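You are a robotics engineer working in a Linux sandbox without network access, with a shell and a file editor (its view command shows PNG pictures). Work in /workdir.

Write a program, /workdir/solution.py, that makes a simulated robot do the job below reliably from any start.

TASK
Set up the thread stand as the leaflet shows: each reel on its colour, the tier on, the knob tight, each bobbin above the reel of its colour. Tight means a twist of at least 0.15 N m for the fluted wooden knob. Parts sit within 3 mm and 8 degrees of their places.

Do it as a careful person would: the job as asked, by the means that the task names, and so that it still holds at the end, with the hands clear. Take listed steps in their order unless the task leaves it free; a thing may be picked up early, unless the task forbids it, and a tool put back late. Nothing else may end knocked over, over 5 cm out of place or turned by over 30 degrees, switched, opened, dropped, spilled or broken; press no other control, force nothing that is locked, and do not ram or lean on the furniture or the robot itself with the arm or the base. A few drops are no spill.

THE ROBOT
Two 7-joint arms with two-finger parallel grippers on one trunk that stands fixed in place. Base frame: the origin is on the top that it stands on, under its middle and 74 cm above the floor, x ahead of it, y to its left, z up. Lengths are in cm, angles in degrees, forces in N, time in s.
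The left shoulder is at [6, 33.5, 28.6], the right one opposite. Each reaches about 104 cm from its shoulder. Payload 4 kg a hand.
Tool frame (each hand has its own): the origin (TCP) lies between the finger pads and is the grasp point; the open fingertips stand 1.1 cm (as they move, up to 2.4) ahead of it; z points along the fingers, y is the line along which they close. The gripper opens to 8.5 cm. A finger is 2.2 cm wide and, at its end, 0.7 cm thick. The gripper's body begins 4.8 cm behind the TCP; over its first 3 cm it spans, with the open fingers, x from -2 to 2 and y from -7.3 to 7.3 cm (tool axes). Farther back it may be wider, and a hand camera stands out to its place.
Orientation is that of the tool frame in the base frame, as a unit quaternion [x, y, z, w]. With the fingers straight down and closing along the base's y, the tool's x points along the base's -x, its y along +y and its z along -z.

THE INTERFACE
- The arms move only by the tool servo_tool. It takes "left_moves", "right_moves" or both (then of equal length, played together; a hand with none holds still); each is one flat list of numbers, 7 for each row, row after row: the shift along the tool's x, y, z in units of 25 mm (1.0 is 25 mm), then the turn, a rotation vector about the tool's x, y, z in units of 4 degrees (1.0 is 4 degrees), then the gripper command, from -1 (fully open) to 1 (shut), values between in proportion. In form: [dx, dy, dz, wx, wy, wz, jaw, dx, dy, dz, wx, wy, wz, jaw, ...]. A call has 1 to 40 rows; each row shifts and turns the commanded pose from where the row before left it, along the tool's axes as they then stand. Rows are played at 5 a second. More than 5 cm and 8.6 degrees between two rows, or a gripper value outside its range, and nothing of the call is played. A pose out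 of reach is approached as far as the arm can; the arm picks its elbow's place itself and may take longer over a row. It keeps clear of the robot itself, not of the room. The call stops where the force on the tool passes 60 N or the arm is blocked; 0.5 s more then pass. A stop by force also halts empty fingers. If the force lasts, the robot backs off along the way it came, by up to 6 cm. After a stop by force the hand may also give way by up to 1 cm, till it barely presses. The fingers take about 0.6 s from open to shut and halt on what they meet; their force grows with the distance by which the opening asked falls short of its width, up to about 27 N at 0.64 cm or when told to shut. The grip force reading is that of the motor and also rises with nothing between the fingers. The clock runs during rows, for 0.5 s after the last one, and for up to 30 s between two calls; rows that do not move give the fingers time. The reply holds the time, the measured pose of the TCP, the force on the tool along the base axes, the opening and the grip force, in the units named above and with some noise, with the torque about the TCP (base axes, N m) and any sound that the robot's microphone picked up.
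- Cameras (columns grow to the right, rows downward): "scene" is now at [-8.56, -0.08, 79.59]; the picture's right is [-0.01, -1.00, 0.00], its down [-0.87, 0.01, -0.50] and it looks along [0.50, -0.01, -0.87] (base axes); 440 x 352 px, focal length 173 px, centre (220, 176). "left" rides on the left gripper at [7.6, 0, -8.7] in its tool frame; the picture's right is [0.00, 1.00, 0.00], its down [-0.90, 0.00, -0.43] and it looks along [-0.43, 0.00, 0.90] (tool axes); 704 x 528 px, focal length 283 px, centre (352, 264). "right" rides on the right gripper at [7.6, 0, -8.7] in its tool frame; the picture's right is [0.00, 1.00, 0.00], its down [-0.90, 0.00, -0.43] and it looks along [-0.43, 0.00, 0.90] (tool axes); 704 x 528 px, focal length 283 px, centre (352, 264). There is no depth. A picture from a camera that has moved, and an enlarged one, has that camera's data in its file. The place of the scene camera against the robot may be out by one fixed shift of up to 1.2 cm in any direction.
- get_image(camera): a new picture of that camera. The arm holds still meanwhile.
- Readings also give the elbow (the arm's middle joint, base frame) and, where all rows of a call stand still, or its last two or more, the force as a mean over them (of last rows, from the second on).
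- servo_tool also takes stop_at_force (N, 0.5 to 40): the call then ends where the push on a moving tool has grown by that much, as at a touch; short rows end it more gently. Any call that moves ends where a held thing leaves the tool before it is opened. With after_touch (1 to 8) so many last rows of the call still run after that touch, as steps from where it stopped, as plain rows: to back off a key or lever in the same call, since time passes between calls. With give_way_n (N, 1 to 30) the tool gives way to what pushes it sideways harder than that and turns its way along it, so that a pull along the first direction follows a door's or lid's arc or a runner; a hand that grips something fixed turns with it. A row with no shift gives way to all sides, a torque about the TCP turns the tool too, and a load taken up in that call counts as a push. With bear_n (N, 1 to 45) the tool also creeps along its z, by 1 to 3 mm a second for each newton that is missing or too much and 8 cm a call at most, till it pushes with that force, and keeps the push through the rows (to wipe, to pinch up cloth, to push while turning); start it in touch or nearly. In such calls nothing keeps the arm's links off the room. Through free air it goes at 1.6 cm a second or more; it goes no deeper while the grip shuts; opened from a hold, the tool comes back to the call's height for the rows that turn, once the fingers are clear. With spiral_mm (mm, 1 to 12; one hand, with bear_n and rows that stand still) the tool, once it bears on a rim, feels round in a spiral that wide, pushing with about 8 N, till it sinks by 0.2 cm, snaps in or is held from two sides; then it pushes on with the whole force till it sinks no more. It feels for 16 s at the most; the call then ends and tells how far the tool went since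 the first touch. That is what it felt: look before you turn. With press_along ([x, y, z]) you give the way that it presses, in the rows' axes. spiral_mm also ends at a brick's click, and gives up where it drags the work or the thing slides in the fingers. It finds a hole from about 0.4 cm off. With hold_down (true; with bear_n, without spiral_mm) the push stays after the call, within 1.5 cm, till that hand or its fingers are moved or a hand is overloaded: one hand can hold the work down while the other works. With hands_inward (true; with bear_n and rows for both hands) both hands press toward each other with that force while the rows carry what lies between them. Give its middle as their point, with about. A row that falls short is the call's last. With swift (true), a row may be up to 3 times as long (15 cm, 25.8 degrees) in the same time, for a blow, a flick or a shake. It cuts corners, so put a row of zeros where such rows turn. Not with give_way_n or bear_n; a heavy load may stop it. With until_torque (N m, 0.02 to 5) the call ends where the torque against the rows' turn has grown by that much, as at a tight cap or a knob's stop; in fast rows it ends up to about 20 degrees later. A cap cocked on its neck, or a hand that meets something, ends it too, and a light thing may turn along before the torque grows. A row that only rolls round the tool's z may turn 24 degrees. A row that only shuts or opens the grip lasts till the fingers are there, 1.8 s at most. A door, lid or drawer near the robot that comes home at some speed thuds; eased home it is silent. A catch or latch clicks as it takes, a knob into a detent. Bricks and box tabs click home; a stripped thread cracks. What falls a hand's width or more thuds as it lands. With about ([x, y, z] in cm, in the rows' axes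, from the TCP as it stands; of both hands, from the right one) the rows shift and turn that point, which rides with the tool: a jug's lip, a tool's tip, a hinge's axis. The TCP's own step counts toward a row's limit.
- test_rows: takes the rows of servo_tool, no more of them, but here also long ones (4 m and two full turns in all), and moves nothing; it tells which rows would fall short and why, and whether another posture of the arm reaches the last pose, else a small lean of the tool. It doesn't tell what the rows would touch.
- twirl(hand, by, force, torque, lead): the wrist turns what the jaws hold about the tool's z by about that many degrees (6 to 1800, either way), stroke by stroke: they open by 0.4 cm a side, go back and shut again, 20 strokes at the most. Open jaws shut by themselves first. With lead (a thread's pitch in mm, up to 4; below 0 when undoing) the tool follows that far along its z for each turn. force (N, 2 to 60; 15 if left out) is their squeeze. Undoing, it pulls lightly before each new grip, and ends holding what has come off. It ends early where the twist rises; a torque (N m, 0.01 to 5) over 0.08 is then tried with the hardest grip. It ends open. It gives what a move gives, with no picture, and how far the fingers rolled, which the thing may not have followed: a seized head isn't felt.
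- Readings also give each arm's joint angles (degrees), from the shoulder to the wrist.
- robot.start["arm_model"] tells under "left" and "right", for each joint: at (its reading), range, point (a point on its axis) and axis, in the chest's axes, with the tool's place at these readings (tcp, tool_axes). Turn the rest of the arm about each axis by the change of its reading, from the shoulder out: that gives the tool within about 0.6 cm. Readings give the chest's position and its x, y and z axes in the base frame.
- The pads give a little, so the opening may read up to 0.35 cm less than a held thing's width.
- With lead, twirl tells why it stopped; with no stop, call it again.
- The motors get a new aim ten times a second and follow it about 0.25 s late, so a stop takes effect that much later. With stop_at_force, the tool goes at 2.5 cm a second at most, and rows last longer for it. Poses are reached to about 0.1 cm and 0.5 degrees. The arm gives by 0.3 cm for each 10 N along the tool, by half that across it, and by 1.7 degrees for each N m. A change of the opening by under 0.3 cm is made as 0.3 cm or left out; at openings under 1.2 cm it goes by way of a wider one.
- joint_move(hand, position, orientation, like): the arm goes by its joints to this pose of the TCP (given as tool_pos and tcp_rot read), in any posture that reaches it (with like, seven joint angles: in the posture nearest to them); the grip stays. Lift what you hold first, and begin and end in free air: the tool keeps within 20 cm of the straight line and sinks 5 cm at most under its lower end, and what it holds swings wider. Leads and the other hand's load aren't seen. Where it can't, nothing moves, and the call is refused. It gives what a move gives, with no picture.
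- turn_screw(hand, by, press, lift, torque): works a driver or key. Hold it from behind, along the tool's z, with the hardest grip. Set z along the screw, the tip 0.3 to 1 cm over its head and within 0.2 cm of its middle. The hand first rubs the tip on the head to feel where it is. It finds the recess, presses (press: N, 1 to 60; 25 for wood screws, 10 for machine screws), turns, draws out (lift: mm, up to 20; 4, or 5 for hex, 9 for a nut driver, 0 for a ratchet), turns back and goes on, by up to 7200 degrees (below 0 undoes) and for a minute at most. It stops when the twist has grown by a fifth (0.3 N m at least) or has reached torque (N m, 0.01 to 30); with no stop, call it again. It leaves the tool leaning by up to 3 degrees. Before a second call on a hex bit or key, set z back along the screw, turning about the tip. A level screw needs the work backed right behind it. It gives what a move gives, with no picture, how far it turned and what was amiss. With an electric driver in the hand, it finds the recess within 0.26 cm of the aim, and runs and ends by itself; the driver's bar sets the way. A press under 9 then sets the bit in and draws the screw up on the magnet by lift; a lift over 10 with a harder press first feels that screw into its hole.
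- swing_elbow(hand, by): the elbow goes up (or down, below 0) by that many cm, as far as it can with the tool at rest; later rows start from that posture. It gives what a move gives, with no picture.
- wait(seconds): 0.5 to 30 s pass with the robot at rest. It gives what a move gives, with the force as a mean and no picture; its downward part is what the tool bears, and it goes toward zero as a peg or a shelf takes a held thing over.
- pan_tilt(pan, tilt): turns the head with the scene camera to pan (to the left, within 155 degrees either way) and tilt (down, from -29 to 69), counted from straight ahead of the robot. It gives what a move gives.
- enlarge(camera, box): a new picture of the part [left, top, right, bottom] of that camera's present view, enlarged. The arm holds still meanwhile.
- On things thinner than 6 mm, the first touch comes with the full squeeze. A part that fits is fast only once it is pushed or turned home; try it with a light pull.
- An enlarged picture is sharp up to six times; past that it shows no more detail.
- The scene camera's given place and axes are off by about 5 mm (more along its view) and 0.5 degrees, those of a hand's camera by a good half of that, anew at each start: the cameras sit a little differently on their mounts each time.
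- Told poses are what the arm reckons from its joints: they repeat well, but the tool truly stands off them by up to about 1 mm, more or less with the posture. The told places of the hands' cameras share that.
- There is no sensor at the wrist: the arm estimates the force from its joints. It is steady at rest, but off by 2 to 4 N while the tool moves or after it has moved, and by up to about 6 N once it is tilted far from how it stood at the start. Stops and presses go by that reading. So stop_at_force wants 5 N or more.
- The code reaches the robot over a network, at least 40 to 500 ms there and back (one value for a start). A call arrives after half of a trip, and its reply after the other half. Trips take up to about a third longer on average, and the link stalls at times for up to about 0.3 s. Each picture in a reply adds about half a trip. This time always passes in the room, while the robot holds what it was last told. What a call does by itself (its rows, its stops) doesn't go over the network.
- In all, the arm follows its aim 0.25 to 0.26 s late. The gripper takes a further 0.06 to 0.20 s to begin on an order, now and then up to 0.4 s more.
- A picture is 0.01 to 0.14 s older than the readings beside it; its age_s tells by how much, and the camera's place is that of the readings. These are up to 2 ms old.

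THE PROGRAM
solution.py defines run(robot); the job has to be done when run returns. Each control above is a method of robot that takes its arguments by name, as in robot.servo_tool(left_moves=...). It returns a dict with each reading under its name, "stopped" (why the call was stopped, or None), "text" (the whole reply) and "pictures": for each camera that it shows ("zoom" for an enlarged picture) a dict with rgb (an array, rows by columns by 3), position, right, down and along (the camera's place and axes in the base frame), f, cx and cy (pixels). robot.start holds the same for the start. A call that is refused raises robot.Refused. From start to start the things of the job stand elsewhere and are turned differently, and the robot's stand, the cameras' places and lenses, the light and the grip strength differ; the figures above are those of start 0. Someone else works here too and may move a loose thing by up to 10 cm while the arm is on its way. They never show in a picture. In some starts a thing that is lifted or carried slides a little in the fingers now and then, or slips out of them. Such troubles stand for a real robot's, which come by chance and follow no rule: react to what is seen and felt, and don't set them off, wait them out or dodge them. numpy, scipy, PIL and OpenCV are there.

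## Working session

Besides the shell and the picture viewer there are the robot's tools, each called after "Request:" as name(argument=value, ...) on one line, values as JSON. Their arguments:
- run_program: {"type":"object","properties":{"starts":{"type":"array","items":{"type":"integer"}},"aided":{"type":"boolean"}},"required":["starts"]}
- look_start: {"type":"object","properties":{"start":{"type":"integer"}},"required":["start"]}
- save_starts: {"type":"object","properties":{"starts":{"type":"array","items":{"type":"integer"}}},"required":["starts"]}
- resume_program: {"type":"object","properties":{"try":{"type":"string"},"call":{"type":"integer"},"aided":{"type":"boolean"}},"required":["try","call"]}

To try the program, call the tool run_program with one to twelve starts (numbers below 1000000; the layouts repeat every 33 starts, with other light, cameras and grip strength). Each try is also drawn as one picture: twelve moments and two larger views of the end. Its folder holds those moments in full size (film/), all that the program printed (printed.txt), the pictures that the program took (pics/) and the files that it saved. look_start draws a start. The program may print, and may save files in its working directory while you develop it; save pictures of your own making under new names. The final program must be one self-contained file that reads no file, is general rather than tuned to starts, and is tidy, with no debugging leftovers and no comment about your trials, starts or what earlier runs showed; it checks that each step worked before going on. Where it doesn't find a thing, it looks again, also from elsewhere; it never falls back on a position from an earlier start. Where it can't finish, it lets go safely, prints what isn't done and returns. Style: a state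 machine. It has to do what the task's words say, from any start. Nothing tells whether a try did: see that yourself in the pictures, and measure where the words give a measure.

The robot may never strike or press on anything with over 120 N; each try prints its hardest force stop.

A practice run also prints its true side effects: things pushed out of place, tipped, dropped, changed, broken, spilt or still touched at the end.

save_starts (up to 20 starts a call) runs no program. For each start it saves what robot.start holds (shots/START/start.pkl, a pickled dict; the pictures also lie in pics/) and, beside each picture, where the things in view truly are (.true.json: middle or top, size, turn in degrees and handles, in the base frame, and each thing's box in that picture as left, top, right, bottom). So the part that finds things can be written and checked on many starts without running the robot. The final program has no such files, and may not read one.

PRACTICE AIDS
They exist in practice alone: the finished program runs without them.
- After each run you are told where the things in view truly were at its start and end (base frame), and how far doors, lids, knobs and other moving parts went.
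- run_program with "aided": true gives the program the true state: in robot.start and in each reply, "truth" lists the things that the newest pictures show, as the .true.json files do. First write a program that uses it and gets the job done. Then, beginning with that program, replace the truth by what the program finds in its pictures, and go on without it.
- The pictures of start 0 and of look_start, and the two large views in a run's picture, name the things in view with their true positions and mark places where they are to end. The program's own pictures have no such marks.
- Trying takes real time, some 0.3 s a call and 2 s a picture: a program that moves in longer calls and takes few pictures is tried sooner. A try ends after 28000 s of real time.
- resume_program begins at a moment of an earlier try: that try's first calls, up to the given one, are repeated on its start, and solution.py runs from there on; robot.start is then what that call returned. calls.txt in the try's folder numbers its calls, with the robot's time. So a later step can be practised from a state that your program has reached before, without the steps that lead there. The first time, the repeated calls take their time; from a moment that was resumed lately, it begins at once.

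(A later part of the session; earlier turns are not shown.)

Request:
run_program(starts=[0,1,2,3,4,5,6,7])

```text
start 0: the program ran to its end; ended at 946 s after 423 calls; force stops 0; side effects: none; picture: runs/018_start0/film.png
truly, at the start (base frame, cm): thread stand base middle [51.8, 10.5, 6.8], turned 45.0 degrees; bobbin tier middle [66.7, 26.9, 2.4], turned -133.0 degrees; red cotton reel middle [42.9, -1.9, 3.3], turned 45.0 degrees; red wound bobbin middle [76.2, 35.8, 0.6], turned 47.0 degrees; orange cotton reel middle [67.7, 3.2, 3.3], turned -23.0 degrees; orange wound bobbin middle [59.0, 19.1, 1.7], turned 87.0 degrees; yellow cotton reel middle [45.4, 22.3, 1.3], turned -130.0 degrees; yellow wound bobbin middle [61.0, -3.2, 1.7], turned 153.0 degrees; green cotton reel middle [40.8, -19.0, 3.3], turned 149.0 degrees; green wound bobbin middle [74.4, 16.2, 1.7], turned 147.0 degrees; blue cotton reel middle [30.5, -11.6, 3.3], turned 36.0 degrees; blue wound bobbin middle [81.8, 28.0, 0.6], turned -18.0 degrees; purple cotton reel middle [20.6, -5.9, 2.2], turned -24.0 degrees; purple wound bobbin middle [68.1, 13.5, 1.7], turned -106.0 degrees; pink cotton reel middle [34.7, 5.0, 3.3], turned 101.0 degrees; pink wound bobbin middle [59.0, -0.2, 1.7], turned -136.0 degrees
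truly, at the end (base frame, cm): thread stand base middle [51.8, 10.5, 6.8], turned 45.0 degrees; bobbin tier middle [51.7, 10.5, 9.8], turned -135.0 degrees; red cotton reel middle [56.0, 6.2, 4.9], turned 27.0 degrees; red wound bobbin middle [55.2, 7.0, 9.8], turned 7.0 degrees; orange cotton reel middle [57.7, 10.5, 4.9], turned 69.0 degrees; orange wound bobbin middle [56.7, 10.5, 9.8], turned 35.0 degrees; yellow cotton reel middle [56.1, 14.7, 4.9], turned -70.0 degrees; yellow wound bobbin middle [55.3, 13.9, 9.8], turned -146.0 degrees; green wound bobbin middle [51.7, 15.4, 9.8], turned 101.0 degrees; blue cotton reel middle [47.6, 14.7, 4.9], turned 31.0 degrees; blue wound bobbin middle [81.8, 28.0, 0.6], turned -18.0 degrees; purple cotton reel middle [45.7, 10.5, 4.9], turned -62.0 degrees; purple wound bobbin middle [68.1, 13.5, 1.7], turned -106.0 degrees; pink cotton reel middle [47.6, 6.3, 4.9], turned 56.0 degrees; pink wound bobbin middle [59.0, -0.2, 1.7], turned -136.0 degrees; black cotton reel middle [51.7, 4.5, 4.9], turned -178.0 degrees
GRASP: the fingers did not close on the black bobbin
APPROACH: the left arm did not arrive
APPROACH: the left arm did not arrive
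APPROACH: the left arm did not arrive
APPROACH: the left arm did not arrive
APPROACH: the left arm did not arrive
APPROACH: the left arm did not arrive
APPROACH: the left arm did not arrive
APPROACH: the left arm did not arrive
APPROACH: the left arm did not arrive
APPROACH: the left arm did not arrive
APPROACH: the left arm did not arrive
APPROACH: the left arm did not arrive
Not done: fit the black bobbin, fit the pink bobbin, fit the purple bobbin, fit the blue bobbin
fitted 14 tight True calls 423 setbacks 13

start 1: the program ran to its end; ended at 338 s after 201 calls; force stops 0; side effects: none; picture: runs/018_start1/film.png
truly, at the start (base frame, cm): thread stand base middle [49.2, 4.0, 6.8], turned 90.0 degrees; bobbin tier middle [44.8, 26.9, 2.4], turned -53.0 degrees; red cotton reel middle [49.2, -9.5, 3.3], turned -75.0 degrees; red wound bobbin middle [68.8, 32.5, 0.6], turned 92.0 degrees; orange cotton reel middle [68.0, 15.3, 1.3], turned -89.0 degrees; orange wound bobbin middle [46.9, 14.8, 1.7], turned -4.0 degrees; yellow cotton reel middle [49.9, -31.0, 1.3], turned 12.0 degrees; yellow wound bobbin middle [63.1, 6.1, 1.7], turned 28.0 degrees; green cotton reel middle [61.6, -26.7, 3.3], turned -162.0 degrees; green wound bobbin middle [63.0, -5.0, 1.7], turned -27.0 degrees; blue cotton reel middle [52.2, -19.9, 3.3], turned 41.0 degrees; blue wound bobbin middle [56.4, 42.5, 0.6], turned -2.0 degrees; purple cotton reel middle [35.0, -26.1, 1.3], turned 93.0 degrees; purple wound bobbin middle [60.4, 23.5, 1.7], turned -32.0 degrees; pink cotton reel middle [62.7, 1.4, 3.3], turned 77.0 degrees; pink wound bobbin middle [37.9, 9.9, 1.1], turned 48.0 degrees
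truly, at the end (base frame, cm): thread stand base middle [49.2, 4.0, 6.8], turned 90.0 degrees; bobbin tier middle [44.8, 26.9, 2.4], turned -53.0 degrees; red cotton reel middle [55.1, 4.0, 4.9], turned -113.0 degrees; orange cotton reel middle [53.4, 8.3, 4.9], turned -32.0 degrees; orange wound bobbin middle [46.9, 14.8, 1.7], turned -4.0 degrees; yellow cotton reel middle [49.3, 10.0, 4.9], turned 149.0 degrees; yellow wound bobbin middle [63.1, 6.1, 1.7], turned 28.0 degrees; green cotton reel middle [45.0, 8.3, 4.9], turned -157.0 degrees; green wound bobbin middle [63.0, -5.0, 1.7], turned -27.0 degrees; blue cotton reel middle [52.2, -19.9, 3.3], turned 41.0 degrees; purple cotton reel middle [35.0, -26.1, 1.3], turned 93.0 degrees; purple wound bobbin middle [60.4, 23.5, 1.7], turned -32.0 degrees; pink cotton reel middle [62.7, 1.4, 3.3], turned 77.0 degrees; pink wound bobbin middle [37.9, 9.9, 1.1], turned 48.0 degrees; black cotton reel middle [61.8, -15.0, 3.3], turned 106.0 degrees; black wound bobbin middle [65.5, 21.0, 1.7], turned 142.0 degrees
CARRY: the right arm did not arrive
CARRY: the right arm did not arrive
CARRY: the right arm did not arrive
CARRY: the right arm did not arrive
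CARRY: the right arm did not arrive
CARRY: the right arm did not arrive
CARRY: the right arm did not arrive
CARRY: the right arm did not arrive
CARRY: the right arm did not arrive
CARRY: the right arm did not arrive
CARRY: the right arm did not arrive
CARRY: the right arm did not arrive
CARRY: the right arm did not arrive
Not done: fit the black reel, fit the pink reel, fit the purple reel, fit the blue reel, fit the tier, fit the knob, fit the green bobbin, fit the yellow bobbin, fit the orange bobbin, fit the red bobbin, fit the black bobbin, fit the pink bobbin, fit the purple bobbin, fit the blue bobbin, tighten the knob
fitted 4 tight False calls 201 setbacks 13

start 2: the program ran to its end; ended at 291 s after 168 calls; force stops 0; side effects: none; picture: runs/018_start2/film.png
truly, at the start (base frame, cm): thread stand base middle [49.2, -6.0, 6.8], turned 90.0 degrees; bobbin tier middle [46.4, 14.5, 2.4], turned 90.0 degrees; red cotton reel middle [50.3, -19.3, 3.3], turned 162.0 degrees; red wound bobbin middle [62.7, 32.9, 0.6], turned -52.0 degrees; orange cotton reel middle [65.0, -15.3, 3.3], turned 151.0 degrees; orange wound bobbin middle [57.9, 17.4, 1.7], turned -33.0 degrees; yellow cotton reel middle [35.8, -26.8, 1.3], turned 86.0 degrees; yellow wound bobbin middle [62.0, -9.9, 1.7], turned -70.0 degrees; green cotton reel middle [64.9, -35.9, 3.3], turned -174.0 degrees; green wound bobbin middle [55.2, 11.5, 1.7], turned -70.0 degrees; blue cotton reel middle [54.6, -32.6, 3.3], turned -45.0 degrees; blue wound bobbin middle [48.7, 29.3, 0.6], turned 65.0 degrees; purple cotton reel middle [41.5, -40.3, 2.2], turned -97.0 degrees; purple wound bobbin middle [61.9, -5.5, 1.7], turned 100.0 degrees; pink cotton reel middle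 [58.2, -23.9, 3.3], turned 24.0 degrees; pink wound bobbin middle [66.5, 11.4, 1.1], turned -26.0 degrees
truly, at the end (base frame, cm): thread stand base middle [49.2, -6.0, 6.8], turned 90.0 degrees; bobbin tier middle [46.4, 14.5, 2.4], turned 90.0 degrees; red cotton reel middle [50.3, -19.3, 3.3], turned 162.0 degrees; orange cotton reel middle [62.1, -17.1, 3.3], turned -180.0 degrees; orange wound bobbin middle [57.9, 17.4, 1.7], turned -33.0 degrees; yellow cotton reel middle [49.2, 0.1, 4.9], turned 46.0 degrees; yellow wound bobbin middle [62.0, -9.9, 1.7], turned -70.0 degrees; green cotton reel middle [45.0, -1.7, 4.9], turned -172.0 degrees; green wound bobbin middle [55.2, 11.5, 1.7], turned -70.0 degrees; blue cotton reel middle [54.6, -32.6, 3.3], turned -45.0 degrees; blue wound bobbin middle [48.7, 29.3, 0.6], turned 65.0 degrees; purple cotton reel middle [41.5, -40.3, 2.2], turned -97.0 degrees; purple wound bobbin middle [61.9, -5.5, 1.7], turned 100.0 degrees; pink cotton reel middle [58.2, -23.9, 3.3], turned 24.0 degrees; black cotton reel middle [64.8, -30.5, 3.3], turned 100.0 degrees; black wound bobbin middle [65.5, 1.9, 1.7], turned -69.0 degrees
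GRASP: the fingers did not close on the yellow reel
CARRY: the right arm did not arrive
CARRY: the right arm did not arrive
CARRY: the right arm did not arrive
CARRY: the right arm did not arrive
CARRY: the right arm did not arrive
CARRY: the right arm did not arrive
CARRY: the right arm did not arrive
CARRY: the right arm did not arrive
CARRY: the right arm did not arrive
CARRY: the right arm did not arrive
CARRY: the right arm did not arrive
CARRY: the right arm did not arrive
CARRY: the right arm did not arrive
Not done: fit the orange reel, fit the red reel, fit the black reel, fit the pink reel, fit the purple reel, fit the blue reel, fit the tier, fit the knob, fit the green bobbin, fit the yellow bobbin, fit the orange bobbin, fit the red bobbin, fit the black bobbin, fit the pink bobbin, fit the purple bobbin, fit the blue bobbin, tighten the knob
fitted 2 tight False calls 168 setbacks 14

start 3: the program ran to its end; ended at 807 s after 378 calls; force stops 0; side effects: none; picture: runs/018_start3/film.png
truly, at the start (base frame, cm): thread stand base middle [51.9, 8.0, 6.8], turned 9.0 degrees; bobbin tier middle [46.4, 29.5, 2.4], turned 90.0 degrees; red cotton reel middle [47.8, -5.7, 3.3], turned 111.0 degrees; red wound bobbin middle [65.7, 48.3, 0.6], turned -46.0 degrees; orange cotton reel middle [63.9, -16.6, 3.3], turned 81.0 degrees; orange wound bobbin middle [57.6, 22.7, 1.7], turned 160.0 degrees; yellow cotton reel middle [54.8, -13.7, 3.3], turned 30.0 degrees; yellow wound bobbin middle [49.7, -11.9, 1.7], turned -69.0 degrees; green cotton reel middle [67.2, -24.1, 1.3], turned 37.0 degrees; green wound bobbin middle [64.3, 11.3, 1.7], turned 151.0 degrees; blue cotton reel middle [54.1, -19.8, 3.3], turned -22.0 degrees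; blue wound bobbin middle [49.4, 39.4, 1.7], turned 19.0 degrees; purple cotton reel middle [43.7, -26.6, 2.2], turned 38.0 degrees; purple wound bobbin middle [66.5, 23.5, 1.1], turned -84.0 degrees; pink cotton reel middle [64.6, -11.3, 3.3], turned -130.0 degrees; pink wound bobbin middle [36.0, 2.8, 0.6], turned 67.0 degrees
truly, at the end (base frame, cm): thread stand base middle [51.8, 8.1, 6.8], turned 7.0 degrees; bobbin tier middle [51.9, 8.1, 9.8], turned 97.0 degrees; red cotton reel middle [52.6, 2.2, 4.9], turned -141.0 degrees; red wound bobbin middle [52.5, 3.2, 9.8], turned -91.0 degrees; orange cotton reel middle [56.5, 4.4, 4.9], turned 64.0 degrees; orange wound bobbin middle [55.8, 5.1, 9.8], turned 113.0 degrees; yellow cotton reel middle [57.8, 8.8, 4.9], turned -2.0 degrees; yellow wound bobbin middle [56.8, 8.7, 9.8], turned -98.0 degrees; green cotton reel middle [55.6, 12.8, 4.9], turned -64.0 degrees; green wound bobbin middle [54.9, 11.9, 9.8], turned 150.0 degrees; blue cotton reel middle [51.1, 14.0, 4.9], turned -57.0 degrees; blue wound bobbin middle [51.3, 12.9, 9.8], turned -34.0 degrees; purple cotton reel middle [47.1, 11.7, 4.9], turned 42.0 degrees; purple wound bobbin middle [48.0, 11.1, 9.8], turned -143.0 degrees; pink cotton reel middle [45.9, 7.4, 4.9], turned 178.0 degrees; pink wound bobbin middle [47.0, 7.4, 9.8], turned 37.0 degrees
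The thread stand is set up.
fitted 18 tight True calls 378 setbacks 0

start 4: the program ran to its end; ended at 714 s after 383 calls; force stops 0; side effects: none; picture: runs/018_start4/film.png
truly, at the start (base frame, cm): thread stand base middle [49.2, 24.0, 6.8], turned 90.0 degrees; bobbin tier middle [46.4, 44.5, 2.4], turned 90.0 degrees; red cotton reel middle [48.6, 12.7, 3.3], turned 73.0 degrees; red wound bobbin middle [51.1, 62.2, 0.6], turned -99.0 degrees; orange cotton reel middle [58.5, 12.5, 3.3], turned -163.0 degrees; orange wound bobbin middle [63.7, 20.7, 1.7], turned -179.0 degrees; yellow cotton reel middle [40.9, 2.0, 3.3], turned -84.0 degrees; yellow wound bobbin middle [38.9, 35.6, 1.7], turned 89.0 degrees; green cotton reel middle [63.7, -2.7, 3.3], turned -107.0 degrees; green wound bobbin middle [60.2, 30.2, 1.7], turned 74.0 degrees; blue cotton reel middle [52.8, -4.1, 3.3], turned 108.0 degrees; blue wound bobbin middle [58.0, 52.9, 1.7], turned 58.0 degrees; purple cotton reel middle [35.7, -4.3, 2.2], turned 95.0 degrees; purple wound bobbin middle [64.2, 27.2, 1.7], turned 103.0 degrees; pink cotton reel middle [45.9, 3.5, 3.3], turned -95.0 degrees; pink wound bobbin middle [62.1, 38.1, 1.7], turned 136.0 degrees
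truly, at the end (base frame, cm): thread stand base middle [49.2, 24.1, 6.8], turned 89.0 degrees; bobbin tier middle [49.2, 24.0, 9.8], turned 89.0 degrees; red cotton reel middle [55.1, 24.0, 4.9], turned 30.0 degrees; red wound bobbin middle [54.1, 24.0, 9.8], turned -139.0 degrees; orange cotton reel middle [53.4, 28.3, 4.9], turned 180.0 degrees; orange wound bobbin middle [52.7, 27.5, 9.8], turned 139.0 degrees; yellow cotton reel middle [49.3, 30.1, 4.9], turned -42.0 degrees; yellow wound bobbin middle [49.2, 29.0, 9.8], turned 140.0 degrees; green cotton reel middle [45.0, 28.4, 4.9], turned -166.0 degrees; green wound bobbin middle [45.8, 27.5, 9.8], turned 17.0 degrees; blue cotton reel middle [43.2, 24.1, 4.9], turned 124.0 degrees; blue wound bobbin middle [44.3, 24.1, 9.8], turned 58.0 degrees; purple cotton reel middle [44.8, 19.9, 4.9], turned -153.0 degrees; purple wound bobbin middle [45.7, 20.6, 9.8], turned 57.0 degrees; pink cotton reel middle [49.1, 18.1, 4.9], turned -142.0 degrees; pink wound bobbin middle [49.1, 19.1, 9.8], turned 94.0 degrees
The thread stand is set up.
fitted 18 tight True calls 383 setbacks 0

start 5: the program ran to its end; ended at 1319 s after 707 calls; force stops 0; side effects: none; picture: runs/018_start5/film.png
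truly, at the start (base frame, cm): thread stand base middle [49.5, 9.9, 6.8], turned 126.0 degrees; bobbin tier middle [64.3, 26.9, 2.4], turned 45.0 degrees; red cotton reel middle [42.9, -1.9, 3.3], turned 45.0 degrees; red wound bobbin middle [81.6, 23.6, 1.7], turned -105.0 degrees; orange cotton reel middle [71.3, 8.0, 3.3], turned 152.0 degrees; orange wound bobbin middle [78.8, 19.1, 1.7], turned 108.0 degrees; yellow cotton reel middle [28.4, 1.3, 3.3], turned -95.0 degrees; yellow wound bobbin middle [53.4, 23.8, 1.7], turned 76.0 degrees; green cotton reel middle [42.7, -19.4, 3.3], turned 43.0 degrees; green wound bobbin middle [63.4, 5.6, 1.7], turned -81.0 degrees; blue cotton reel middle [35.1, -12.4, 3.3], turned -28.0 degrees; blue wound bobbin middle [83.5, 31.9, 0.6], turned -157.0 degrees; purple cotton reel middle [21.3, -11.1, 2.2], turned 69.0 degrees; purple wound bobbin middle [62.1, -0.7, 1.7], turned 104.0 degrees; pink cotton reel middle [35.9, 2.6, 3.3], turned 59.0 degrees; pink wound bobbin middle [70.4, 1.5, 0.6], turned -90.0 degrees
truly, at the end (base frame, cm): thread stand base middle [49.5, 9.9, 6.8], turned 126.0 degrees; bobbin tier middle [49.6, 9.9, 9.8], turned 36.0 degrees; red cotton reel middle [54.4, 13.4, 4.9], turned 110.0 degrees; orange cotton reel middle [50.4, 15.9, 4.9], turned 127.0 degrees; orange wound bobbin middle [69.7, 25.6, 1.7], turned 179.0 degrees; yellow cotton reel middle [46.0, 14.7, 4.9], turned -176.0 degrees; yellow wound bobbin middle [46.7, 13.8, 9.8], turned -18.0 degrees; green cotton reel middle [43.7, 10.8, 4.9], turned 40.0 degrees; green wound bobbin middle [44.7, 10.7, 9.8], turned -90.0 degrees; blue cotton reel middle [44.7, 6.3, 4.9], turned -31.0 degrees; purple cotton reel middle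 [48.6, 3.9, 4.9], turned 19.0 degrees; purple wound bobbin middle [62.1, -0.7, 1.7], turned 104.0 degrees; pink cotton reel middle [53.1, 5.0, 4.9], turned 14.0 degrees; pink wound bobbin middle [70.4, 1.5, 0.6], turned -90.0 degrees; black cotton reel middle [55.5, 9.0, 4.9], turned 28.0 degrees; black wound bobbin middle [69.5, 17.0, 1.7], turned -76.0 degrees
Not done: fit the orange bobbin, fit the red bobbin, fit the black bobbin, fit the pink bobbin, fit the purple bobbin, fit the blue bobbin
fitted 12 tight True calls 707 setbacks 0

start 6: the program ran to its end; ended at 966 s after 540 calls; force stops 0; side effects: none; picture: runs/018_start6/film.png
truly, at the start (base frame, cm): thread stand base middle [51.8, 10.5, 6.8], turned 45.0 degrees; bobbin tier middle [66.3, 19.4, 2.4], turned -132.0 degrees; red cotton reel middle [42.9, -1.9, 3.3], turned 45.0 degrees; red wound bobbin middle [84.4, 26.2, 0.6], turned -97.0 degrees; orange cotton reel middle [29.3, 7.6, 1.3], turned 38.0 degrees; orange wound bobbin middle [75.5, 15.8, 1.7], turned 62.0 degrees; yellow cotton reel middle [57.3, -0.2, 3.3], turned -41.0 degrees; yellow wound bobbin middle [62.1, 1.1, 1.7], turned -170.0 degrees; green cotton reel middle [37.3, -21.1, 2.2], turned 162.0 degrees; green wound bobbin middle [49.7, 26.1, 1.0], turned -140.0 degrees; blue cotton reel middle [39.6, -11.7, 3.3], turned -76.0 degrees; blue wound bobbin middle [69.0, 33.2, 1.7], turned -130.0 degrees; purple cotton reel middle [19.5, -5.5, 2.2], turned 127.0 degrees; purple wound bobbin middle [70.2, 5.9, 1.7], turned -28.0 degrees; pink cotton reel middle [47.7, -13.7, 3.3], turned 120.0 degrees; pink wound bobbin middle [75.4, 6.2, 0.6], turned -111.0 degrees
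truly, at the end (base frame, cm): thread stand base middle [51.7, 10.4, 6.8], turned 44.0 degrees; bobbin tier middle [51.7, 10.4, 9.8], turned -135.0 degrees; red cotton reel middle [55.9, 6.1, 4.9], turned 21.0 degrees; red wound bobbin middle [55.1, 6.9, 9.8], turned -175.0 degrees; orange cotton reel middle [57.7, 10.3, 4.9], turned 80.0 degrees; orange wound bobbin middle [56.5, 10.3, 9.8], turned 49.0 degrees; yellow cotton reel middle [55.9, 14.6, 4.9], turned 5.0 degrees; yellow wound bobbin middle [55.1, 13.9, 9.8], turned -95.0 degrees; green cotton reel middle [51.7, 16.4, 4.9], turned 117.0 degrees; green wound bobbin middle [51.6, 15.3, 9.8], turned -99.0 degrees; blue cotton reel middle [47.4, 14.6, 4.9], turned -60.0 degrees; blue wound bobbin middle [48.3, 13.9, 9.8], turned -93.0 degrees; purple cotton reel middle [45.7, 10.4, 4.9], turned -162.0 degrees; purple wound bobbin middle [46.7, 10.4, 9.8], turned -42.0 degrees; pink cotton reel middle [47.4, 6.2, 4.9], turned 116.0 degrees; pink wound bobbin middle [48.1, 7.0, 9.8], turned -86.0 degrees
CARRY: the left arm did not arrive
SET_DOWN: the orange reel met something on its way down
SET_DOWN: the orange reel met something on its way down
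SET_DOWN: the orange reel met something on its way down
SET_DOWN: the orange reel met something on its way down
GRASP: the fingers did not close on the red bobbin
The thread stand is set up.
fitted 18 tight True calls 540 setbacks 6

start 7: the program ran to its end; ended at 781 s after 406 calls; force stops 0; side effects: none; picture: runs/018_start7/film.png
truly, at the start (base frame, cm): thread stand base middle [49.2, -6.0, 6.8], turned 90.0 degrees; bobbin tier middle [46.4, 14.5, 2.4], turned 90.0 degrees; red cotton reel middle [55.5, -18.8, 3.3], turned -76.0 degrees; red wound bobbin middle [64.8, 34.0, 0.6], turned -144.0 degrees; orange cotton reel middle [69.5, -17.3, 1.3], turned 97.0 degrees; orange wound bobbin middle [63.6, -11.3, 1.7], turned -27.0 degrees; yellow cotton reel middle [48.0, -26.3, 3.3], turned -71.0 degrees; yellow wound bobbin middle [64.3, -6.5, 1.7], turned -166.0 degrees; green cotton reel middle [59.7, -33.0, 3.3], turned 90.0 degrees; green wound bobbin middle [46.4, 5.4, 1.7], turned 18.0 degrees; blue cotton reel middle [53.0, -30.8, 3.3], turned -38.0 degrees; blue wound bobbin middle [52.3, 31.7, 0.6], turned 58.0 degrees; purple cotton reel middle [34.3, -32.0, 2.2], turned 84.0 degrees; purple wound bobbin middle [41.3, 4.9, 1.7], turned 51.0 degrees; pink cotton reel middle [45.0, -35.2, 3.3], turned -178.0 degrees; pink wound bobbin middle [61.8, 9.1, 1.7], turned -85.0 degrees
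truly, at the end (base frame, cm): thread stand base middle [49.2, -5.9, 6.8], turned 90.0 degrees; bobbin tier middle [49.2, -5.9, 9.8], turned 90.0 degrees; red cotton reel middle [55.2, -6.0, 4.9], turned -99.0 degrees; red wound bobbin middle [54.0, -5.9, 9.8], turned 131.0 degrees; orange cotton reel middle [53.5, -1.6, 4.9], turned 18.0 degrees; orange wound bobbin middle [52.7, -2.4, 9.8], turned -54.0 degrees; yellow cotton reel middle [49.3, 0.1, 4.9], turned -100.0 degrees; yellow wound bobbin middle [49.1, -1.0, 9.8], turned -59.0 degrees; green cotton reel middle [44.9, -1.7, 4.9], turned 89.0 degrees; green wound bobbin middle [45.7, -2.5, 9.8], turned 19.0 degrees; blue cotton reel middle [43.2, -5.9, 4.9], turned 0.0 degrees; blue wound bobbin middle [44.3, -5.9, 9.8], turned 66.0 degrees; purple cotton reel middle [45.0, -10.2, 4.9], turned 59.0 degrees; purple wound bobbin middle [45.7, -9.4, 9.8], turned 160.0 degrees; pink cotton reel middle [49.2, -11.9, 4.9], turned -70.0 degrees; pink wound bobbin middle [49.2, -10.9, 9.8], turned -112.0 degrees
CARRY: the yellow reel has slipped out of the fingers
CARRY: the blue reel has slipped out of the fingers
The thread stand is set up.
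fitted 18 tight True calls 406 setbacks 2
```

```bash
cd /workdir; cat > dev/lg.sh <<'EOF'
#!/bin/bash
# lg.sh run from to
awk -v a=$2 -v b=$3 '/^#[0-9]+/{n=substr($1,2)+0} n>=a&&n<=b' runs/$1/log.txt | cut -c1-${4:-210}
EOF
chmod +x dev/lg.sh; for s in 0 1 2; do echo == $s; grep -n -m1 -B14 -A14 "did not arrive" runs/018_start$s/log.txt | cut -d- -f2- | cut -c1-260; done
```

```text
== 0
#378 GRASP black bobbin
   !! Trouble: the fingers did not close on the black bobbin
#382 RECOVER black bobbin
#383 APPROACH black bobbin
   grip 5.43 left [-45. -12.   0.] [-0.5   0.    1.82] open 3.25 part [45.39 18.12  7.87] lean 90 az -45
#385 SEARCH black bobbin
   cpu 6.1
#394 APPROACH black bobbin
   grip 5.18 right [139.  -0.   0.] [-0.61  0.    1.94] open 3.25 part [44.23 15.71  2.28] lean 56 az 139
   cpu 7.4
#396 SEARCH black bobbin
#398 APPROACH black bobbin
   grip 7.07 left [-21. -12.   0.] [-0.85  0.    2.15] open 3.25 part [60.04  7.24  2.19] lean 83 az -21
   #400 servo_tool:  left hand out of reach, approached as far as the arm can: row 16 (row 16: joint 1 at its end (1 is at the shoulder); short by 2.4 cm and 3.0 degrees) | F [-0.6, 2.9, -0.2]
281:   !! Trouble: the left arm did not arrive
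#400 RECOVER black bobbin
   #401 servo_tool:  left hand out of reach, approached as far as the arm can: row 2 (row 2: joint 1 at its end (1 is at the shoulder); short by 0.8 cm and 0.0 degrees) | F [-2.1, 1.6, -0.7]
#401 APPROACH black bobbin
   grip 8.53 left [-21. -12.   0.] [-0.85  0.    2.15] open 3.25 part [60.04  7.24  2.19] lean 83 az -21
   #402 servo_tool:  left hand out of reach, approached as far as the arm can: row 1 (row 1: joint 1 at its end (1 is at the shoulder); short by 4.0 cm and 4.0 degrees) | F [-2.6, 1.2, 0.3]
   !! Trouble: the left arm did not arrive
#402 RECOVER black bobbin
   #403 servo_tool:  left hand out of reach, approached as far as the arm can: row 2 (row 2: joint 1 at its end (1 is at the shoulder); short by 1.0 cm and 0.0 degrees) | F [-2.4, 0.8, -1.6]
#403 APPROACH black bobbin
   grip 10.53 left [-21. -12.   0.] [-0.85  0.    2.15] open 3.25 part [60.04  7.24  2.19] lean 83 az -21
   #404 servo_tool:  left hand out of reach, approached as far as the arm can: row 1 (row 1: joint 1 at its end (1 is at the shoulder); short by 4.3 cm and 4.0 degrees) | F [-2.0, 0.5, -0.6]
   !! Trouble: the left arm did not arrive
#404 RECOVER black bobbin
   #405 servo_tool:  left hand out of reach, approached as far as the arm can: row 2 (row 2: joint 1 at its end (1 is at the shoulder); short by 1.0 cm and 1.0 degrees) | F [-1.1, 0.7, -0.3]
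== 1
   held 0.84 [-0.1  -0.02  2.59] [-0.01 -0.   -1.  ] w 2.72
   stand 0.86 [49.22  4.01  1.11] -0.0
   insert True off [-0.09  0.   -0.01] [-22.6  -0.4   0. ]
#136 VERIFY red reel
   stand 0.85 [49.21  4.06  1.08] -0.1
   seated 0.93 red [-0.08  0.    0.  ]
#137 APPROACH black reel
   grip 0.65 right [-42.  -0.   0.] [-0.   -0.    2.67] open 3.88 part [ 64.53 -14.5    3.3 ] lean 0 az -90
   grip 0.26 right [-42.  -0.   0.] [-0.   -0.    2.67] open 3.88 part [ 64.5 -14.5   3.3] lean 0 az -90
#140 GRASP black reel
   width 2.64
#145 CARRY black reel
   held 0.88 [0.03 0.02 2.67] [ 0.    0.01 -1.  ] w 2.64
   #147 servo_tool:  right hand out of reach, approached as far as the arm can: row 8 (row 8: joint 1 at its end (1 is at the shoulder); short by 2.7 cm and 3.0 degrees) | F [1.3, 0.0, 0.6]
91:   !! Trouble: the right arm did not arrive
#148 RECOVER black reel
   #149 servo_tool:  right hand out of reach, approached as far as the arm can: row 3 (row 3: joint 1 at its end (1 is at the shoulder); short by 0.8 cm and 0.0 degrees) | F [-1.7, 0.7, 0.0]
#149 CARRY black reel
   held 0.85 [0.08 0.05 2.66] [ 0.    0.01 -1.  ] w 2.64
   #151 servo_tool:  right hand out of reach, approached as far as the arm can: row 1 (row 1: joint 1 at its end (1 is at the shoulder); short by 2.5 cm and 3.0 degrees) | F [1.3, 0.0, 0.7]
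   !! Trouble: the right arm did not arrive
#152 RECOVER black reel
   #153 servo_tool:  right hand out of reach, approached as far as the arm can: row 4 (row 4: joint 1 at its end (1 is at the shoulder); short by 1.0 cm and 0.0 degrees) | F [0.3, 0.3, -1.5]
#153 CARRY black reel
   held 0.86 [0.1  0.08 2.67] [-0.    0.01 -1.  ] w 2.64
   #155 servo_tool:  right hand out of reach, approached as far as the arm can: row 1 (row 1: joint 1 at its end (1 is at the shoulder); short by 2.1 cm and 2.0 degrees) | F [1.2, 0.0, 0.6]
   !! Trouble: the right arm did not arrive
#156 RECOVER black reel
   #157 servo_tool:  right hand out of reach, approached as far as the arm can: row 3 (row 3: joint 1 at its end (1 is at the shoulder); short by 0.9 cm and 0.0 degrees) | F [1.2, -0.1, 0.7]
== 2
   held 0.85 [-0.02 -0.05  2.62] [ 0.01 -0.02 -1.  ] w 2.63
   stand 0.87 [49.18 -5.99  1.16] -0.1
   insert True off [ 0.01  0.02 -0.04] [44.7  0.3  1.2]
#102 VERIFY yellow reel
   stand 0.00 [49.17 -6.    1.1 ] -0.1
   seated 0.91 yellow [0.02 0.09 0.  ]
#103 APPROACH orange reel
   grip 0.51 right [-43.  -0.   0.] [-0.   -0.    2.67] open 3.88 part [ 65.02 -15.42   3.3 ] lean 0 az -90
   grip 0.12 right [-43.  -0.   0.] [-0.   -0.    2.67] open 3.88 part [ 64.97 -15.29   3.3 ] lean 0 az -90
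#106 GRASP orange reel
   width 2.72
#112 CARRY orange reel
   held 0.92 [-0.07 -0.    2.77] [-0.01  0.   -1.  ] w 2.72
   #114 servo_tool:  right hand out of reach, approached as far as the arm can: row 8 (row 8: joint 1 at its end (1 is at the shoulder); short by 2.0 cm and 5.0 degrees) | F [1.6, -1.5, -0.3]
62:   !! Trouble: the right arm did not arrive
#115 RECOVER orange reel
   #116 servo_tool:  right hand out of reach, approached as far as the arm can: row 4 (row 4: joint 1 at its end (1 is at the shoulder); short by 0.7 cm and 0.0 degrees) | F [1.4, -1.5, 0.1]
#116 CARRY orange reel
   held 0.88 [-0.08 -0.07  2.75] [-0.01  0.   -1.  ] w 2.72
   #118 servo_tool:  right hand out of reach, approached as far as the arm can: row 1 (row 1: joint 1 at its end (1 is at the shoulder); short by 2.6 cm and 6.0 degrees) | F [1.3, -0.9, 1.1]
   !! Trouble: the right arm did not arrive
#119 RECOVER orange reel
   #120 servo_tool:  right hand out of reach, approached as far as the arm can: row 4 (row 4: joint 1 at its end (1 is at the shoulder); short by 1.0 cm and 0.0 degrees) | F [1.7, -1.7, 0.4]
#120 CARRY orange reel
   held 0.83 [-0.06 -0.01  2.76] [-0.01 -0.   -1.  ] w 2.72
   #122 servo_tool:  right hand out of reach, approached as far as the arm can: row 1 (row 1: joint 1 at its end (1 is at the shoulder); short by 2.1 cm and 3.0 degrees) | F [2.0, -1.0, 1.1]
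   !! Trouble: the right arm did not arrive
#123 RECOVER orange reel
   #124 servo_tool:  right hand out of reach, approached as far as the arm can: row 2 (row 2: joint 1 at its end (1 is at the shoulder); short by 1.0 cm and 0.0 degrees) | F [1.2, -1.2, -0.7]
```

```bash
cd /workdir && for s in 0 3 4 5 6 7; do echo == $s; grep -E "twirl|rise|roll|until|torque" runs/018_start$s/log.txt | cut -c1-170 | tr '\n' '|' | sed 's/  */ /g;s/| F \[[^]]*\]//g'; echo; done
```

```text
== 0
 rise 0.7195774609066417| rise 0.6816406134382047| #283 twirl: fingers rolled: 980.0 / strokes: 6 | #284 twirl: fingers rolled: 720.0 / strokes: 5 | #285 twirl: the twist at the wrist rose to the torque asked for fingers rolled: 462.0 / strokes: 5 / stopped: the twist at the wrist rose to the torque asked for | roll False 26.5 [-0.2 -0.27 -0.08]| #290 servo_tool: stopped in row 17 (left hand): the torque grew by the amount asked; the commanded pose is now the measured one stopped in row 17 (left hand): the torq| roll True -4.5 [-0.31 0.08 0.18]| rise 0.11193035838174267|
== 3
 rise 0.7371318149407884| rise 0.7095634344216942| #232 twirl: fingers rolled: 980.0 / strokes: 6 | #233 twirl: fingers rolled: 720.0 / strokes: 5 | #234 twirl: the twist at the wrist rose to the torque asked for fingers rolled: 450.0 / strokes: 5 / stopped: the twist at the wrist rose to the torque asked for | roll False 13.0 [ 0.45 0.18 -0.04]| #239 servo_tool: stopped in row 3 (left hand): the torque grew by the amount asked; the commanded pose is now the measured one stopped in row 3 (left hand): the torque| roll True 11.4 [ 0.05 0.24 -0.26]| rise 0.14115875925359725|
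== 4
 rise 0.6409778186718927| rise 0.6365954587811268| #231 twirl: fingers rolled: 970.0 / strokes: 6 | #232 twirl: fingers rolled: 720.0 / strokes: 5 | #233 twirl: the twist at the wrist rose to the torque asked for fingers rolled: 450.0 / strokes: 5 / stopped: the twist at the wrist rose to the torque asked for | roll False 5.6 [ 0.02 -0.22 0.04]| #238 servo_tool: stopped in row 12 (left hand): the torque grew by the amount asked; the commanded pose is now the measured one stopped in row 12 (left hand): the torq| roll True -14.2 [-0.29 -0.36 -0.04]| rise 0.14701494125562456|
== 5
 rise 0.7042255202039488| rise 0.6872437446969414| #238 twirl: fingers rolled: 1000.0 / strokes: 6 | #239 twirl: fingers rolled: 720.0 / strokes: 5 | #240 twirl: the twist at the wrist rose to the torque asked for fingers rolled: 445.0 / strokes: 5 / stopped: the twist at the wrist rose to the torque asked for | roll False 44.0 [-0.08 0.11 -0.01]| #245 servo_tool: stopped in row 3 (left hand): the torque grew by the amount asked; the commanded pose is now the measured one stopped in row 3 (left hand): the torque| roll True 41.9 [-0.23 0.23 -0.34]| rise 0.09248928466646135|
== 6
 rise 0.6750742356964085| rise 0.658143350122163| #261 twirl: hardest press of base, trunk or arm so far: 83 N / stops so far: 5 / fingers rolled: 910.0 / strokes: 6 | #262 twirl: hardest press of base, trunk or arm so far: 83 N / stops so far: 5 / fingers rolled: 720.0 / strokes: 5 | #263 twirl: the twist at the wrist rose to the torque asked for hardest press of base, trunk or arm so far: 83 N / stops so far: 5 / fingers rolled: 516.0 / strokes: 5| roll False -44.5 [0.44 0.08 0.08]| roll False -52.6 [-0.18 0.22 0.2 ]| #268 servo_tool: stopped in row 15 (left hand): the torque grew by the amount asked; the commanded pose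 is now the measured one hardest press of base, trunk or arm so | roll True -76.9 [ 0.19 0.04 -0.11]| rise 0.0740833528379594|
== 7
 rise 0.7172793876844458| rise 0.6878421373941684| #257 twirl: fingers rolled: 900.0 / strokes: 6 | #258 twirl: fingers rolled: 720.0 / strokes: 5 | #259 twirl: the twist at the wrist rose to the torque asked for fingers rolled: 553.0 / strokes: 6 / stopped: the twist at the wrist rose to the torque asked for | roll False -59.1 [-0.17 0.04 -0.08]| #264 servo_tool: stopped in row 13 (right hand): the torque grew by the amount asked; the commanded pose is now the measured one stopped in row 13 (right hand): the to| roll True -81.2 [-0.11 -0.38 -0.16]| rise 0.1242663780992373|
```

```bash
cd /workdir && grep -n -m1 -B8 -A42 "did not arrive" runs/018_start6/log.txt | cut -d- -f2- | cut -c1-330; echo; echo == 5; tail -32 runs/018_start5/log.txt | cut -c1-170
```

```text
   grip 5.01 left [-52. -38.   0.] [-0.79  0.    2.63] open 3.88 part [29.1   7.53  1.34] lean 90 az 128
#79 GRASP orange reel
   width 2.73
#83 CARRY orange reel
   held 0.87 [-0.69  0.05  2.58] [-0.78 -0.    0.62] w 2.73
   staging 4.06 (array([55.26, -3.62,  5.44]), array([-128.,   52.,   -0.]))
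   #85 servo_tool: stopped in row 28 (left hand): the arm was blocked (upper arm on something outside); the commanded pose is now the measured one the left upper arm leant on something, up to 60 N / hardest press of base, trunk or arm so far: 58 N / stops so far: 1 / stopped in row 28 (left hand): the arm was blocked  | F [-0.2,
   #86 servo_tool:  hardest press of base, trunk or arm so far: 58 N / stops so far: 1 | F [-0.1, -2.6, -0.1]
45:   !! Trouble: the left arm did not arrive
#86 RECOVER orange reel
   #87 servo_tool:  hardest press of base, trunk or arm so far: 58 N / stops so far: 1 | F [-0.4, -1.2, 0.1]
#87 CARRY orange reel
   held 0.85 [-0.59 -0.02  2.62] [-0.78 -0.    0.62] w 2.73
   staging 3.70 (array([55.26, -3.51,  5.39]), array([-128.,   51.,   -0.]))
   #89 servo_tool:  the left upper arm leant on something, up to 36 N / hardest press of base, trunk or arm so far: 58 N / stops so far: 1 | F [1.2, -1.0, -1.3]
#89 SET_DOWN orange reel
   held 0.89 [-0.63  0.    2.66] [-0.79  0.    0.61] w 2.73
   #92 servo_tool: stopped in row 6 (left hand): the arm was blocked (upper arm on something outside); the commanded pose is now the measured one the left upper arm leant on something, up to 62 N / hardest press of base, trunk or arm so far: 83 N / stops so far: 2 / stopped in row 6 (left hand): the arm was blocked (u | F [0.0, 
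   !! Trouble: the orange reel met something on its way down
#92 RECOVER orange reel
   #93 servo_tool:  the left upper arm leant on something, up to 18 N / hardest press of base, trunk or arm so far: 83 N / stops so far: 2 | F [-0.3, -2.0, -0.1]
#93 CARRY orange reel
   held 0.89 [-0.64  0.    2.63] [-0.79 -0.    0.61] w 2.73
   staging 3.81 (array([55.28, -3.53,  5.41]), array([-128.,   52.,   -0.]))
   #95 servo_tool:  the left upper arm leant on something, up to 27 N / hardest press of base, trunk or arm so far: 83 N / stops so far: 2 | F [2.6, 0.4, -2.4]
#95 SET_DOWN orange reel
   held 0.89 [-0.62  0.01  2.64] [-0.79 -0.    0.61] w 2.73
   #98 servo_tool: stopped in row 5 (left hand): the arm was blocked (upper arm on something outside); the commanded pose is now the measured one the left upper arm leant on something, up to 48 N / hardest press of base, trunk or arm so far: 83 N / stops so far: 3 / stopped in row 5 (left hand): the arm was blocked (u | F [0.4, 
   !! Trouble: the orange reel met something on its way down
#98 RECOVER orange reel
   #99 servo_tool:  the left upper arm leant on something, up to 34 N / hardest press of base, trunk or arm so far: 83 N / stops so far: 3 | F [0.1, -1.4, -2.0]
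#99 CARRY orange reel
   held 0.89 [-0.64 -0.03  2.61] [-0.79  0.    0.61] w 2.73
   staging 3.75 (array([55.25, -3.52,  5.41]), array([-128.,   52.,   -0.]))
   #101 servo_tool:  the left upper arm leant on something, up to 25 N / hardest press of base, trunk or arm so far: 83 N / stops so far: 3 | F [0.1, -1.1, -0.1]
#101 SET_DOWN orange reel
   held 0.90 [-0.66 -0.01  2.62] [-0.78 -0.    0.62] w 2.73
   #104 servo_tool: stopped in row 5 (left hand): the arm was blocked (upper arm on something outside); the commanded pose is now the measured one the left upper arm leant on something, up to 46 N / hardest press of base, trunk or arm so far: 83 N / stops so far: 4 / stopped in row 5 (left hand): the arm was blocked (u | F [-0.5
   !! Trouble: the orange reel met something on its way down
#104 RECOVER orange reel
   #105 servo_tool:  the left upper arm leant on something, up to 33 N / hardest press of base, trunk or arm so far: 83 N / stops so far: 4 | F [1.5, -0.1, -0.7]
#105 CARRY orange reel
   held 0.88 [-0.59  0.    2.66] [-0.79  0.    0.61] w 2.73
   staging 3.81 (array([55.31, -3.49,  5.4 ]), array([-128.,   52.,   -0.]))
   #107 servo_tool:  the left upper arm leant on something, up to 21 N / hardest press of base, trunk or arm so far: 83 N / stops so far: 4 | F [1.3, 0.7, -2.0]
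#107 SET_DOWN orange reel
   held 0.86 [-0.61 -0.04  2.69] [-0.78 -0.    0.62] w 2.73
   #110 servo_tool: stopped in row 6 (left hand): the arm was blocked (upper arm on something outside); the commanded pose is now the measured one the left upper arm leant on something, up to 44 N / hardest press of base, trunk or arm so far: 83 N / stops so far: 5 / stopped in row 6 (left hand): the arm was blocked (u | F [1.1,
   !! Trouble: the orange reel met something on its way down
#110 RECOVER orange reel
   #111 servo_tool:  the left upper arm leant on something, up to 10 N / hardest press of base, trunk or arm so far: 83 N / stops so far: 5 | F [-0.7, 0.3, -2.3]

== 5
   held 0.82 [-0.49  0.04  2.4 ] [ 0.23  0.   -0.97] w 2.0
#669 FIT orange bobbin
   held 0.89 [-0.5   0.02  2.36] [ 0.22  0.01 -0.98] w 2.0
   stand 0.00 [49.6   9.92  1.18] 35.8
   stand 0.79 [49.54  9.76  1.1 ] 36.2
#674 CARRY orange bobbin
   held 0.81 [-0.46  0.03  2.35] [ 0.21  0.   -0.98] w 2.0
#676 FIT orange bobbin
   held 0.89 [-0.51  0.03  2.35] [ 0.22  0.01 -0.98] w 2.0
   stand 0.00 [49.62  9.91  1.16] 35.7
   stand 0.78 [49.55  9.75  1.1 ] 36.2
#681 CARRY orange bobbin
   held 0.78 [-0.48  0.03  2.4 ] [ 0.21  0.01 -0.98] w 2.0
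#683 FIT orange bobbin
   held 0.89 [-0.53 -0.02  2.36] [ 0.22  0.01 -0.98] w 2.0
   stand 0.00 [49.6   9.91  1.14] 35.8
   stand 0.81 [49.55  9.78  1.1 ] 36.2
#688 CARRY orange bobbin
   held 0.81 [-0.47  0.02  2.4 ] [ 0.22  0.   -0.98] w 2.0
#690 FIT orange bobbin
   held 0.86 [-0.5   0.03  2.41] [ 0.22  0.   -0.98] w 2.0
   stand 0.00 [49.61  9.93  1.19] 35.7
   stand 0.81 [49.56  9.78  1.1 ] 36.2
#695 CARRY orange bobbin
   held 0.78 [-0.44  0.03  2.36] [ 0.21  0.   -0.98] w 2.0
#697 FIT orange bobbin
   held 0.88 [-0.49  0.04  2.36] [ 0.21  0.   -0.98] w 2.0
   stand 0.00 [49.62  9.91  1.15] 35.9
   stand 0.79 [49.56  9.78  1.1 ] 36.2
#702 GIVE_UP orange bobbin
   staging 0.60 (array([69.64, 25.52,  4.09]), array([38., 12.,  0.]))
   #704 servo_tool: stopped in row 10 (left hand): the force on the tool changed by as much as was asked; the commanded pose now lies on the row's line, as far along as t
```

```bash
cd /workdir && grep -E "found" runs/018_start0/log.txt | cut -c1-600; dev/lg.sh 018_start0 366 382; grep -o '"name": "black wound bobbin[^}]*' shots/0/pics/000_*.true.json | cut -c1-200; dev/lg.sh 018_start2 60 92
```

```text
   found yellow reel [45.4  22.39  1.34] lean 90 az 140; knob [25.56  2.38  1.6 ] lean 90 az 133; black bobbin [64.43 33.3   2.21] lean 80 az 108
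#366 SEARCH black bobbin
#372 APPROACH black bobbin
   grip 5.39 left [-48.  25.   0.] [ 0.19 -0.    2.19] open 3.25 part [44.99 17.1   2.12] lean 90 az -48
#374 SEARCH black bobbin
#376 APPROACH black bobbin
   grip 4.97 left [-44.  30.   0.] [0.22 0.   1.93] open 3.25 part [44.95 17.25  7.8 ] lean 90 az -44
   grip 4.88 left [-45.  30.   0.] [0.22 0.   1.93] open 3.25 part [45.39 18.12  7.87] lean 90 az -45
   cpu 6.9
#378 GRASP black bobbin
   !! Trouble: the fingers did not close on the black bobbin
#382 RECOVER black bobbin
#60 APPROACH yellow reel
   grip 5.20 right [ -4. -31.   0.] [-0.86 -0.    2.53] open 3.88 part [ 35.84 -26.88   1.34] lean 90 az -4
   grip 5.09 right [ -4. -31.   0.] [-0.86  0.    2.53] open 3.88 part [ 35.59 -26.81   1.34] lean 90 az -4
#62 GRASP yellow reel
   !! Trouble: the fingers did not close on the yellow reel
#66 RECOVER yellow reel
#67 APPROACH yellow reel
   grip 7.08 right [ -4. -31.   0.] [-0.86  0.    2.53] open 3.88 part [ 35.59 -26.81   1.34] lean 90 az -4
#69 SEARCH yellow reel
#71 APPROACH yellow reel
   grip 7.24 right [ -2. -38.   0.] [-0.79 -0.    2.63] open 3.88 part [ 27.64 -29.04   1.34] lean 90 az -2
   grip 7.01 right [ -2. -38.   0.] [-0.79  0.    2.63] open 3.88 part [ 27.4  -29.03   1.34] lean 90 az -2
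#73 GRASP yellow reel
   width 2.72
#77 CARRY yellow reel
   held 0.87 [-0.74 -0.05  2.69] [ 0.78 -0.01 -0.63] w 2.72
   staging 4.16 (array([58.4 ,  5.89,  5.57]), array([-39.,  51.,   0.]))
#79 SET_DOWN yellow reel
   held 0.91 [-0.61 -0.01  2.65] [ 0.78 -0.   -0.63] w 2.72
#84 APPROACH yellow reel
   grip 0.41 left [47. -0.  0.] [ 0.   -0.    2.67] open 3.88 part [59.68  4.86  3.3 ] lean 0 az 0
   grip 0.01 left [47. -0.  0.] [ 0.   -0.    2.67] open 3.88 part [59.49  4.93  3.3 ] lean 0 az -90
#87 GRASP yellow reel
   width 2.63
#91 CARRY yellow reel
   held 0.89 [-0.   -0.05  2.62] [ 0.   -0.02 -1.  ] w 2.63
```

```bash
cd /workdir && sed -n '85p;92p;112p' runs/018_start6/calls.txt; ls runs/018_start6/film runs/018_start1/film | tr '\n' ' '
```

```text
85 163.9 s servo_tool
92 172.1 s servo_tool
112 193.1 s enlarge
runs/018_start1/film: 00_0s.png 01_18s.png 02_38s.png 03_67s.png 04_86s.png 05_112s.png 06_132s.png 07_166s.png 08_196s.png 09_249s.png 10_298s.png 11_338s.png  runs/018_start6/film: 00_0s.png 01_23s.png 02_69s.png 03_98s.png 04_142s.png 05_184s.png 06_258s.png 07_325s.png 08_563s.png 09_694s.png 10_901s.png 11_966s.png 
```

```bash
cd /workdir && python -c "
import cv2,numpy as np
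fs=['runs/018_start6/film/04_142s.png','runs/018_start6/film/05_184s.png','runs/018_start1/film/08_196s.png','runs/018_start1/film/10_298s.png']
I=[cv2.resize(cv2.imread(f),(660,528)) for f in fs]
cv2.imwrite('v/a.png',np.vstack([np.hstack(I[:2]),np.hstack(I[2:])]))"
```

```text
(no output)
```

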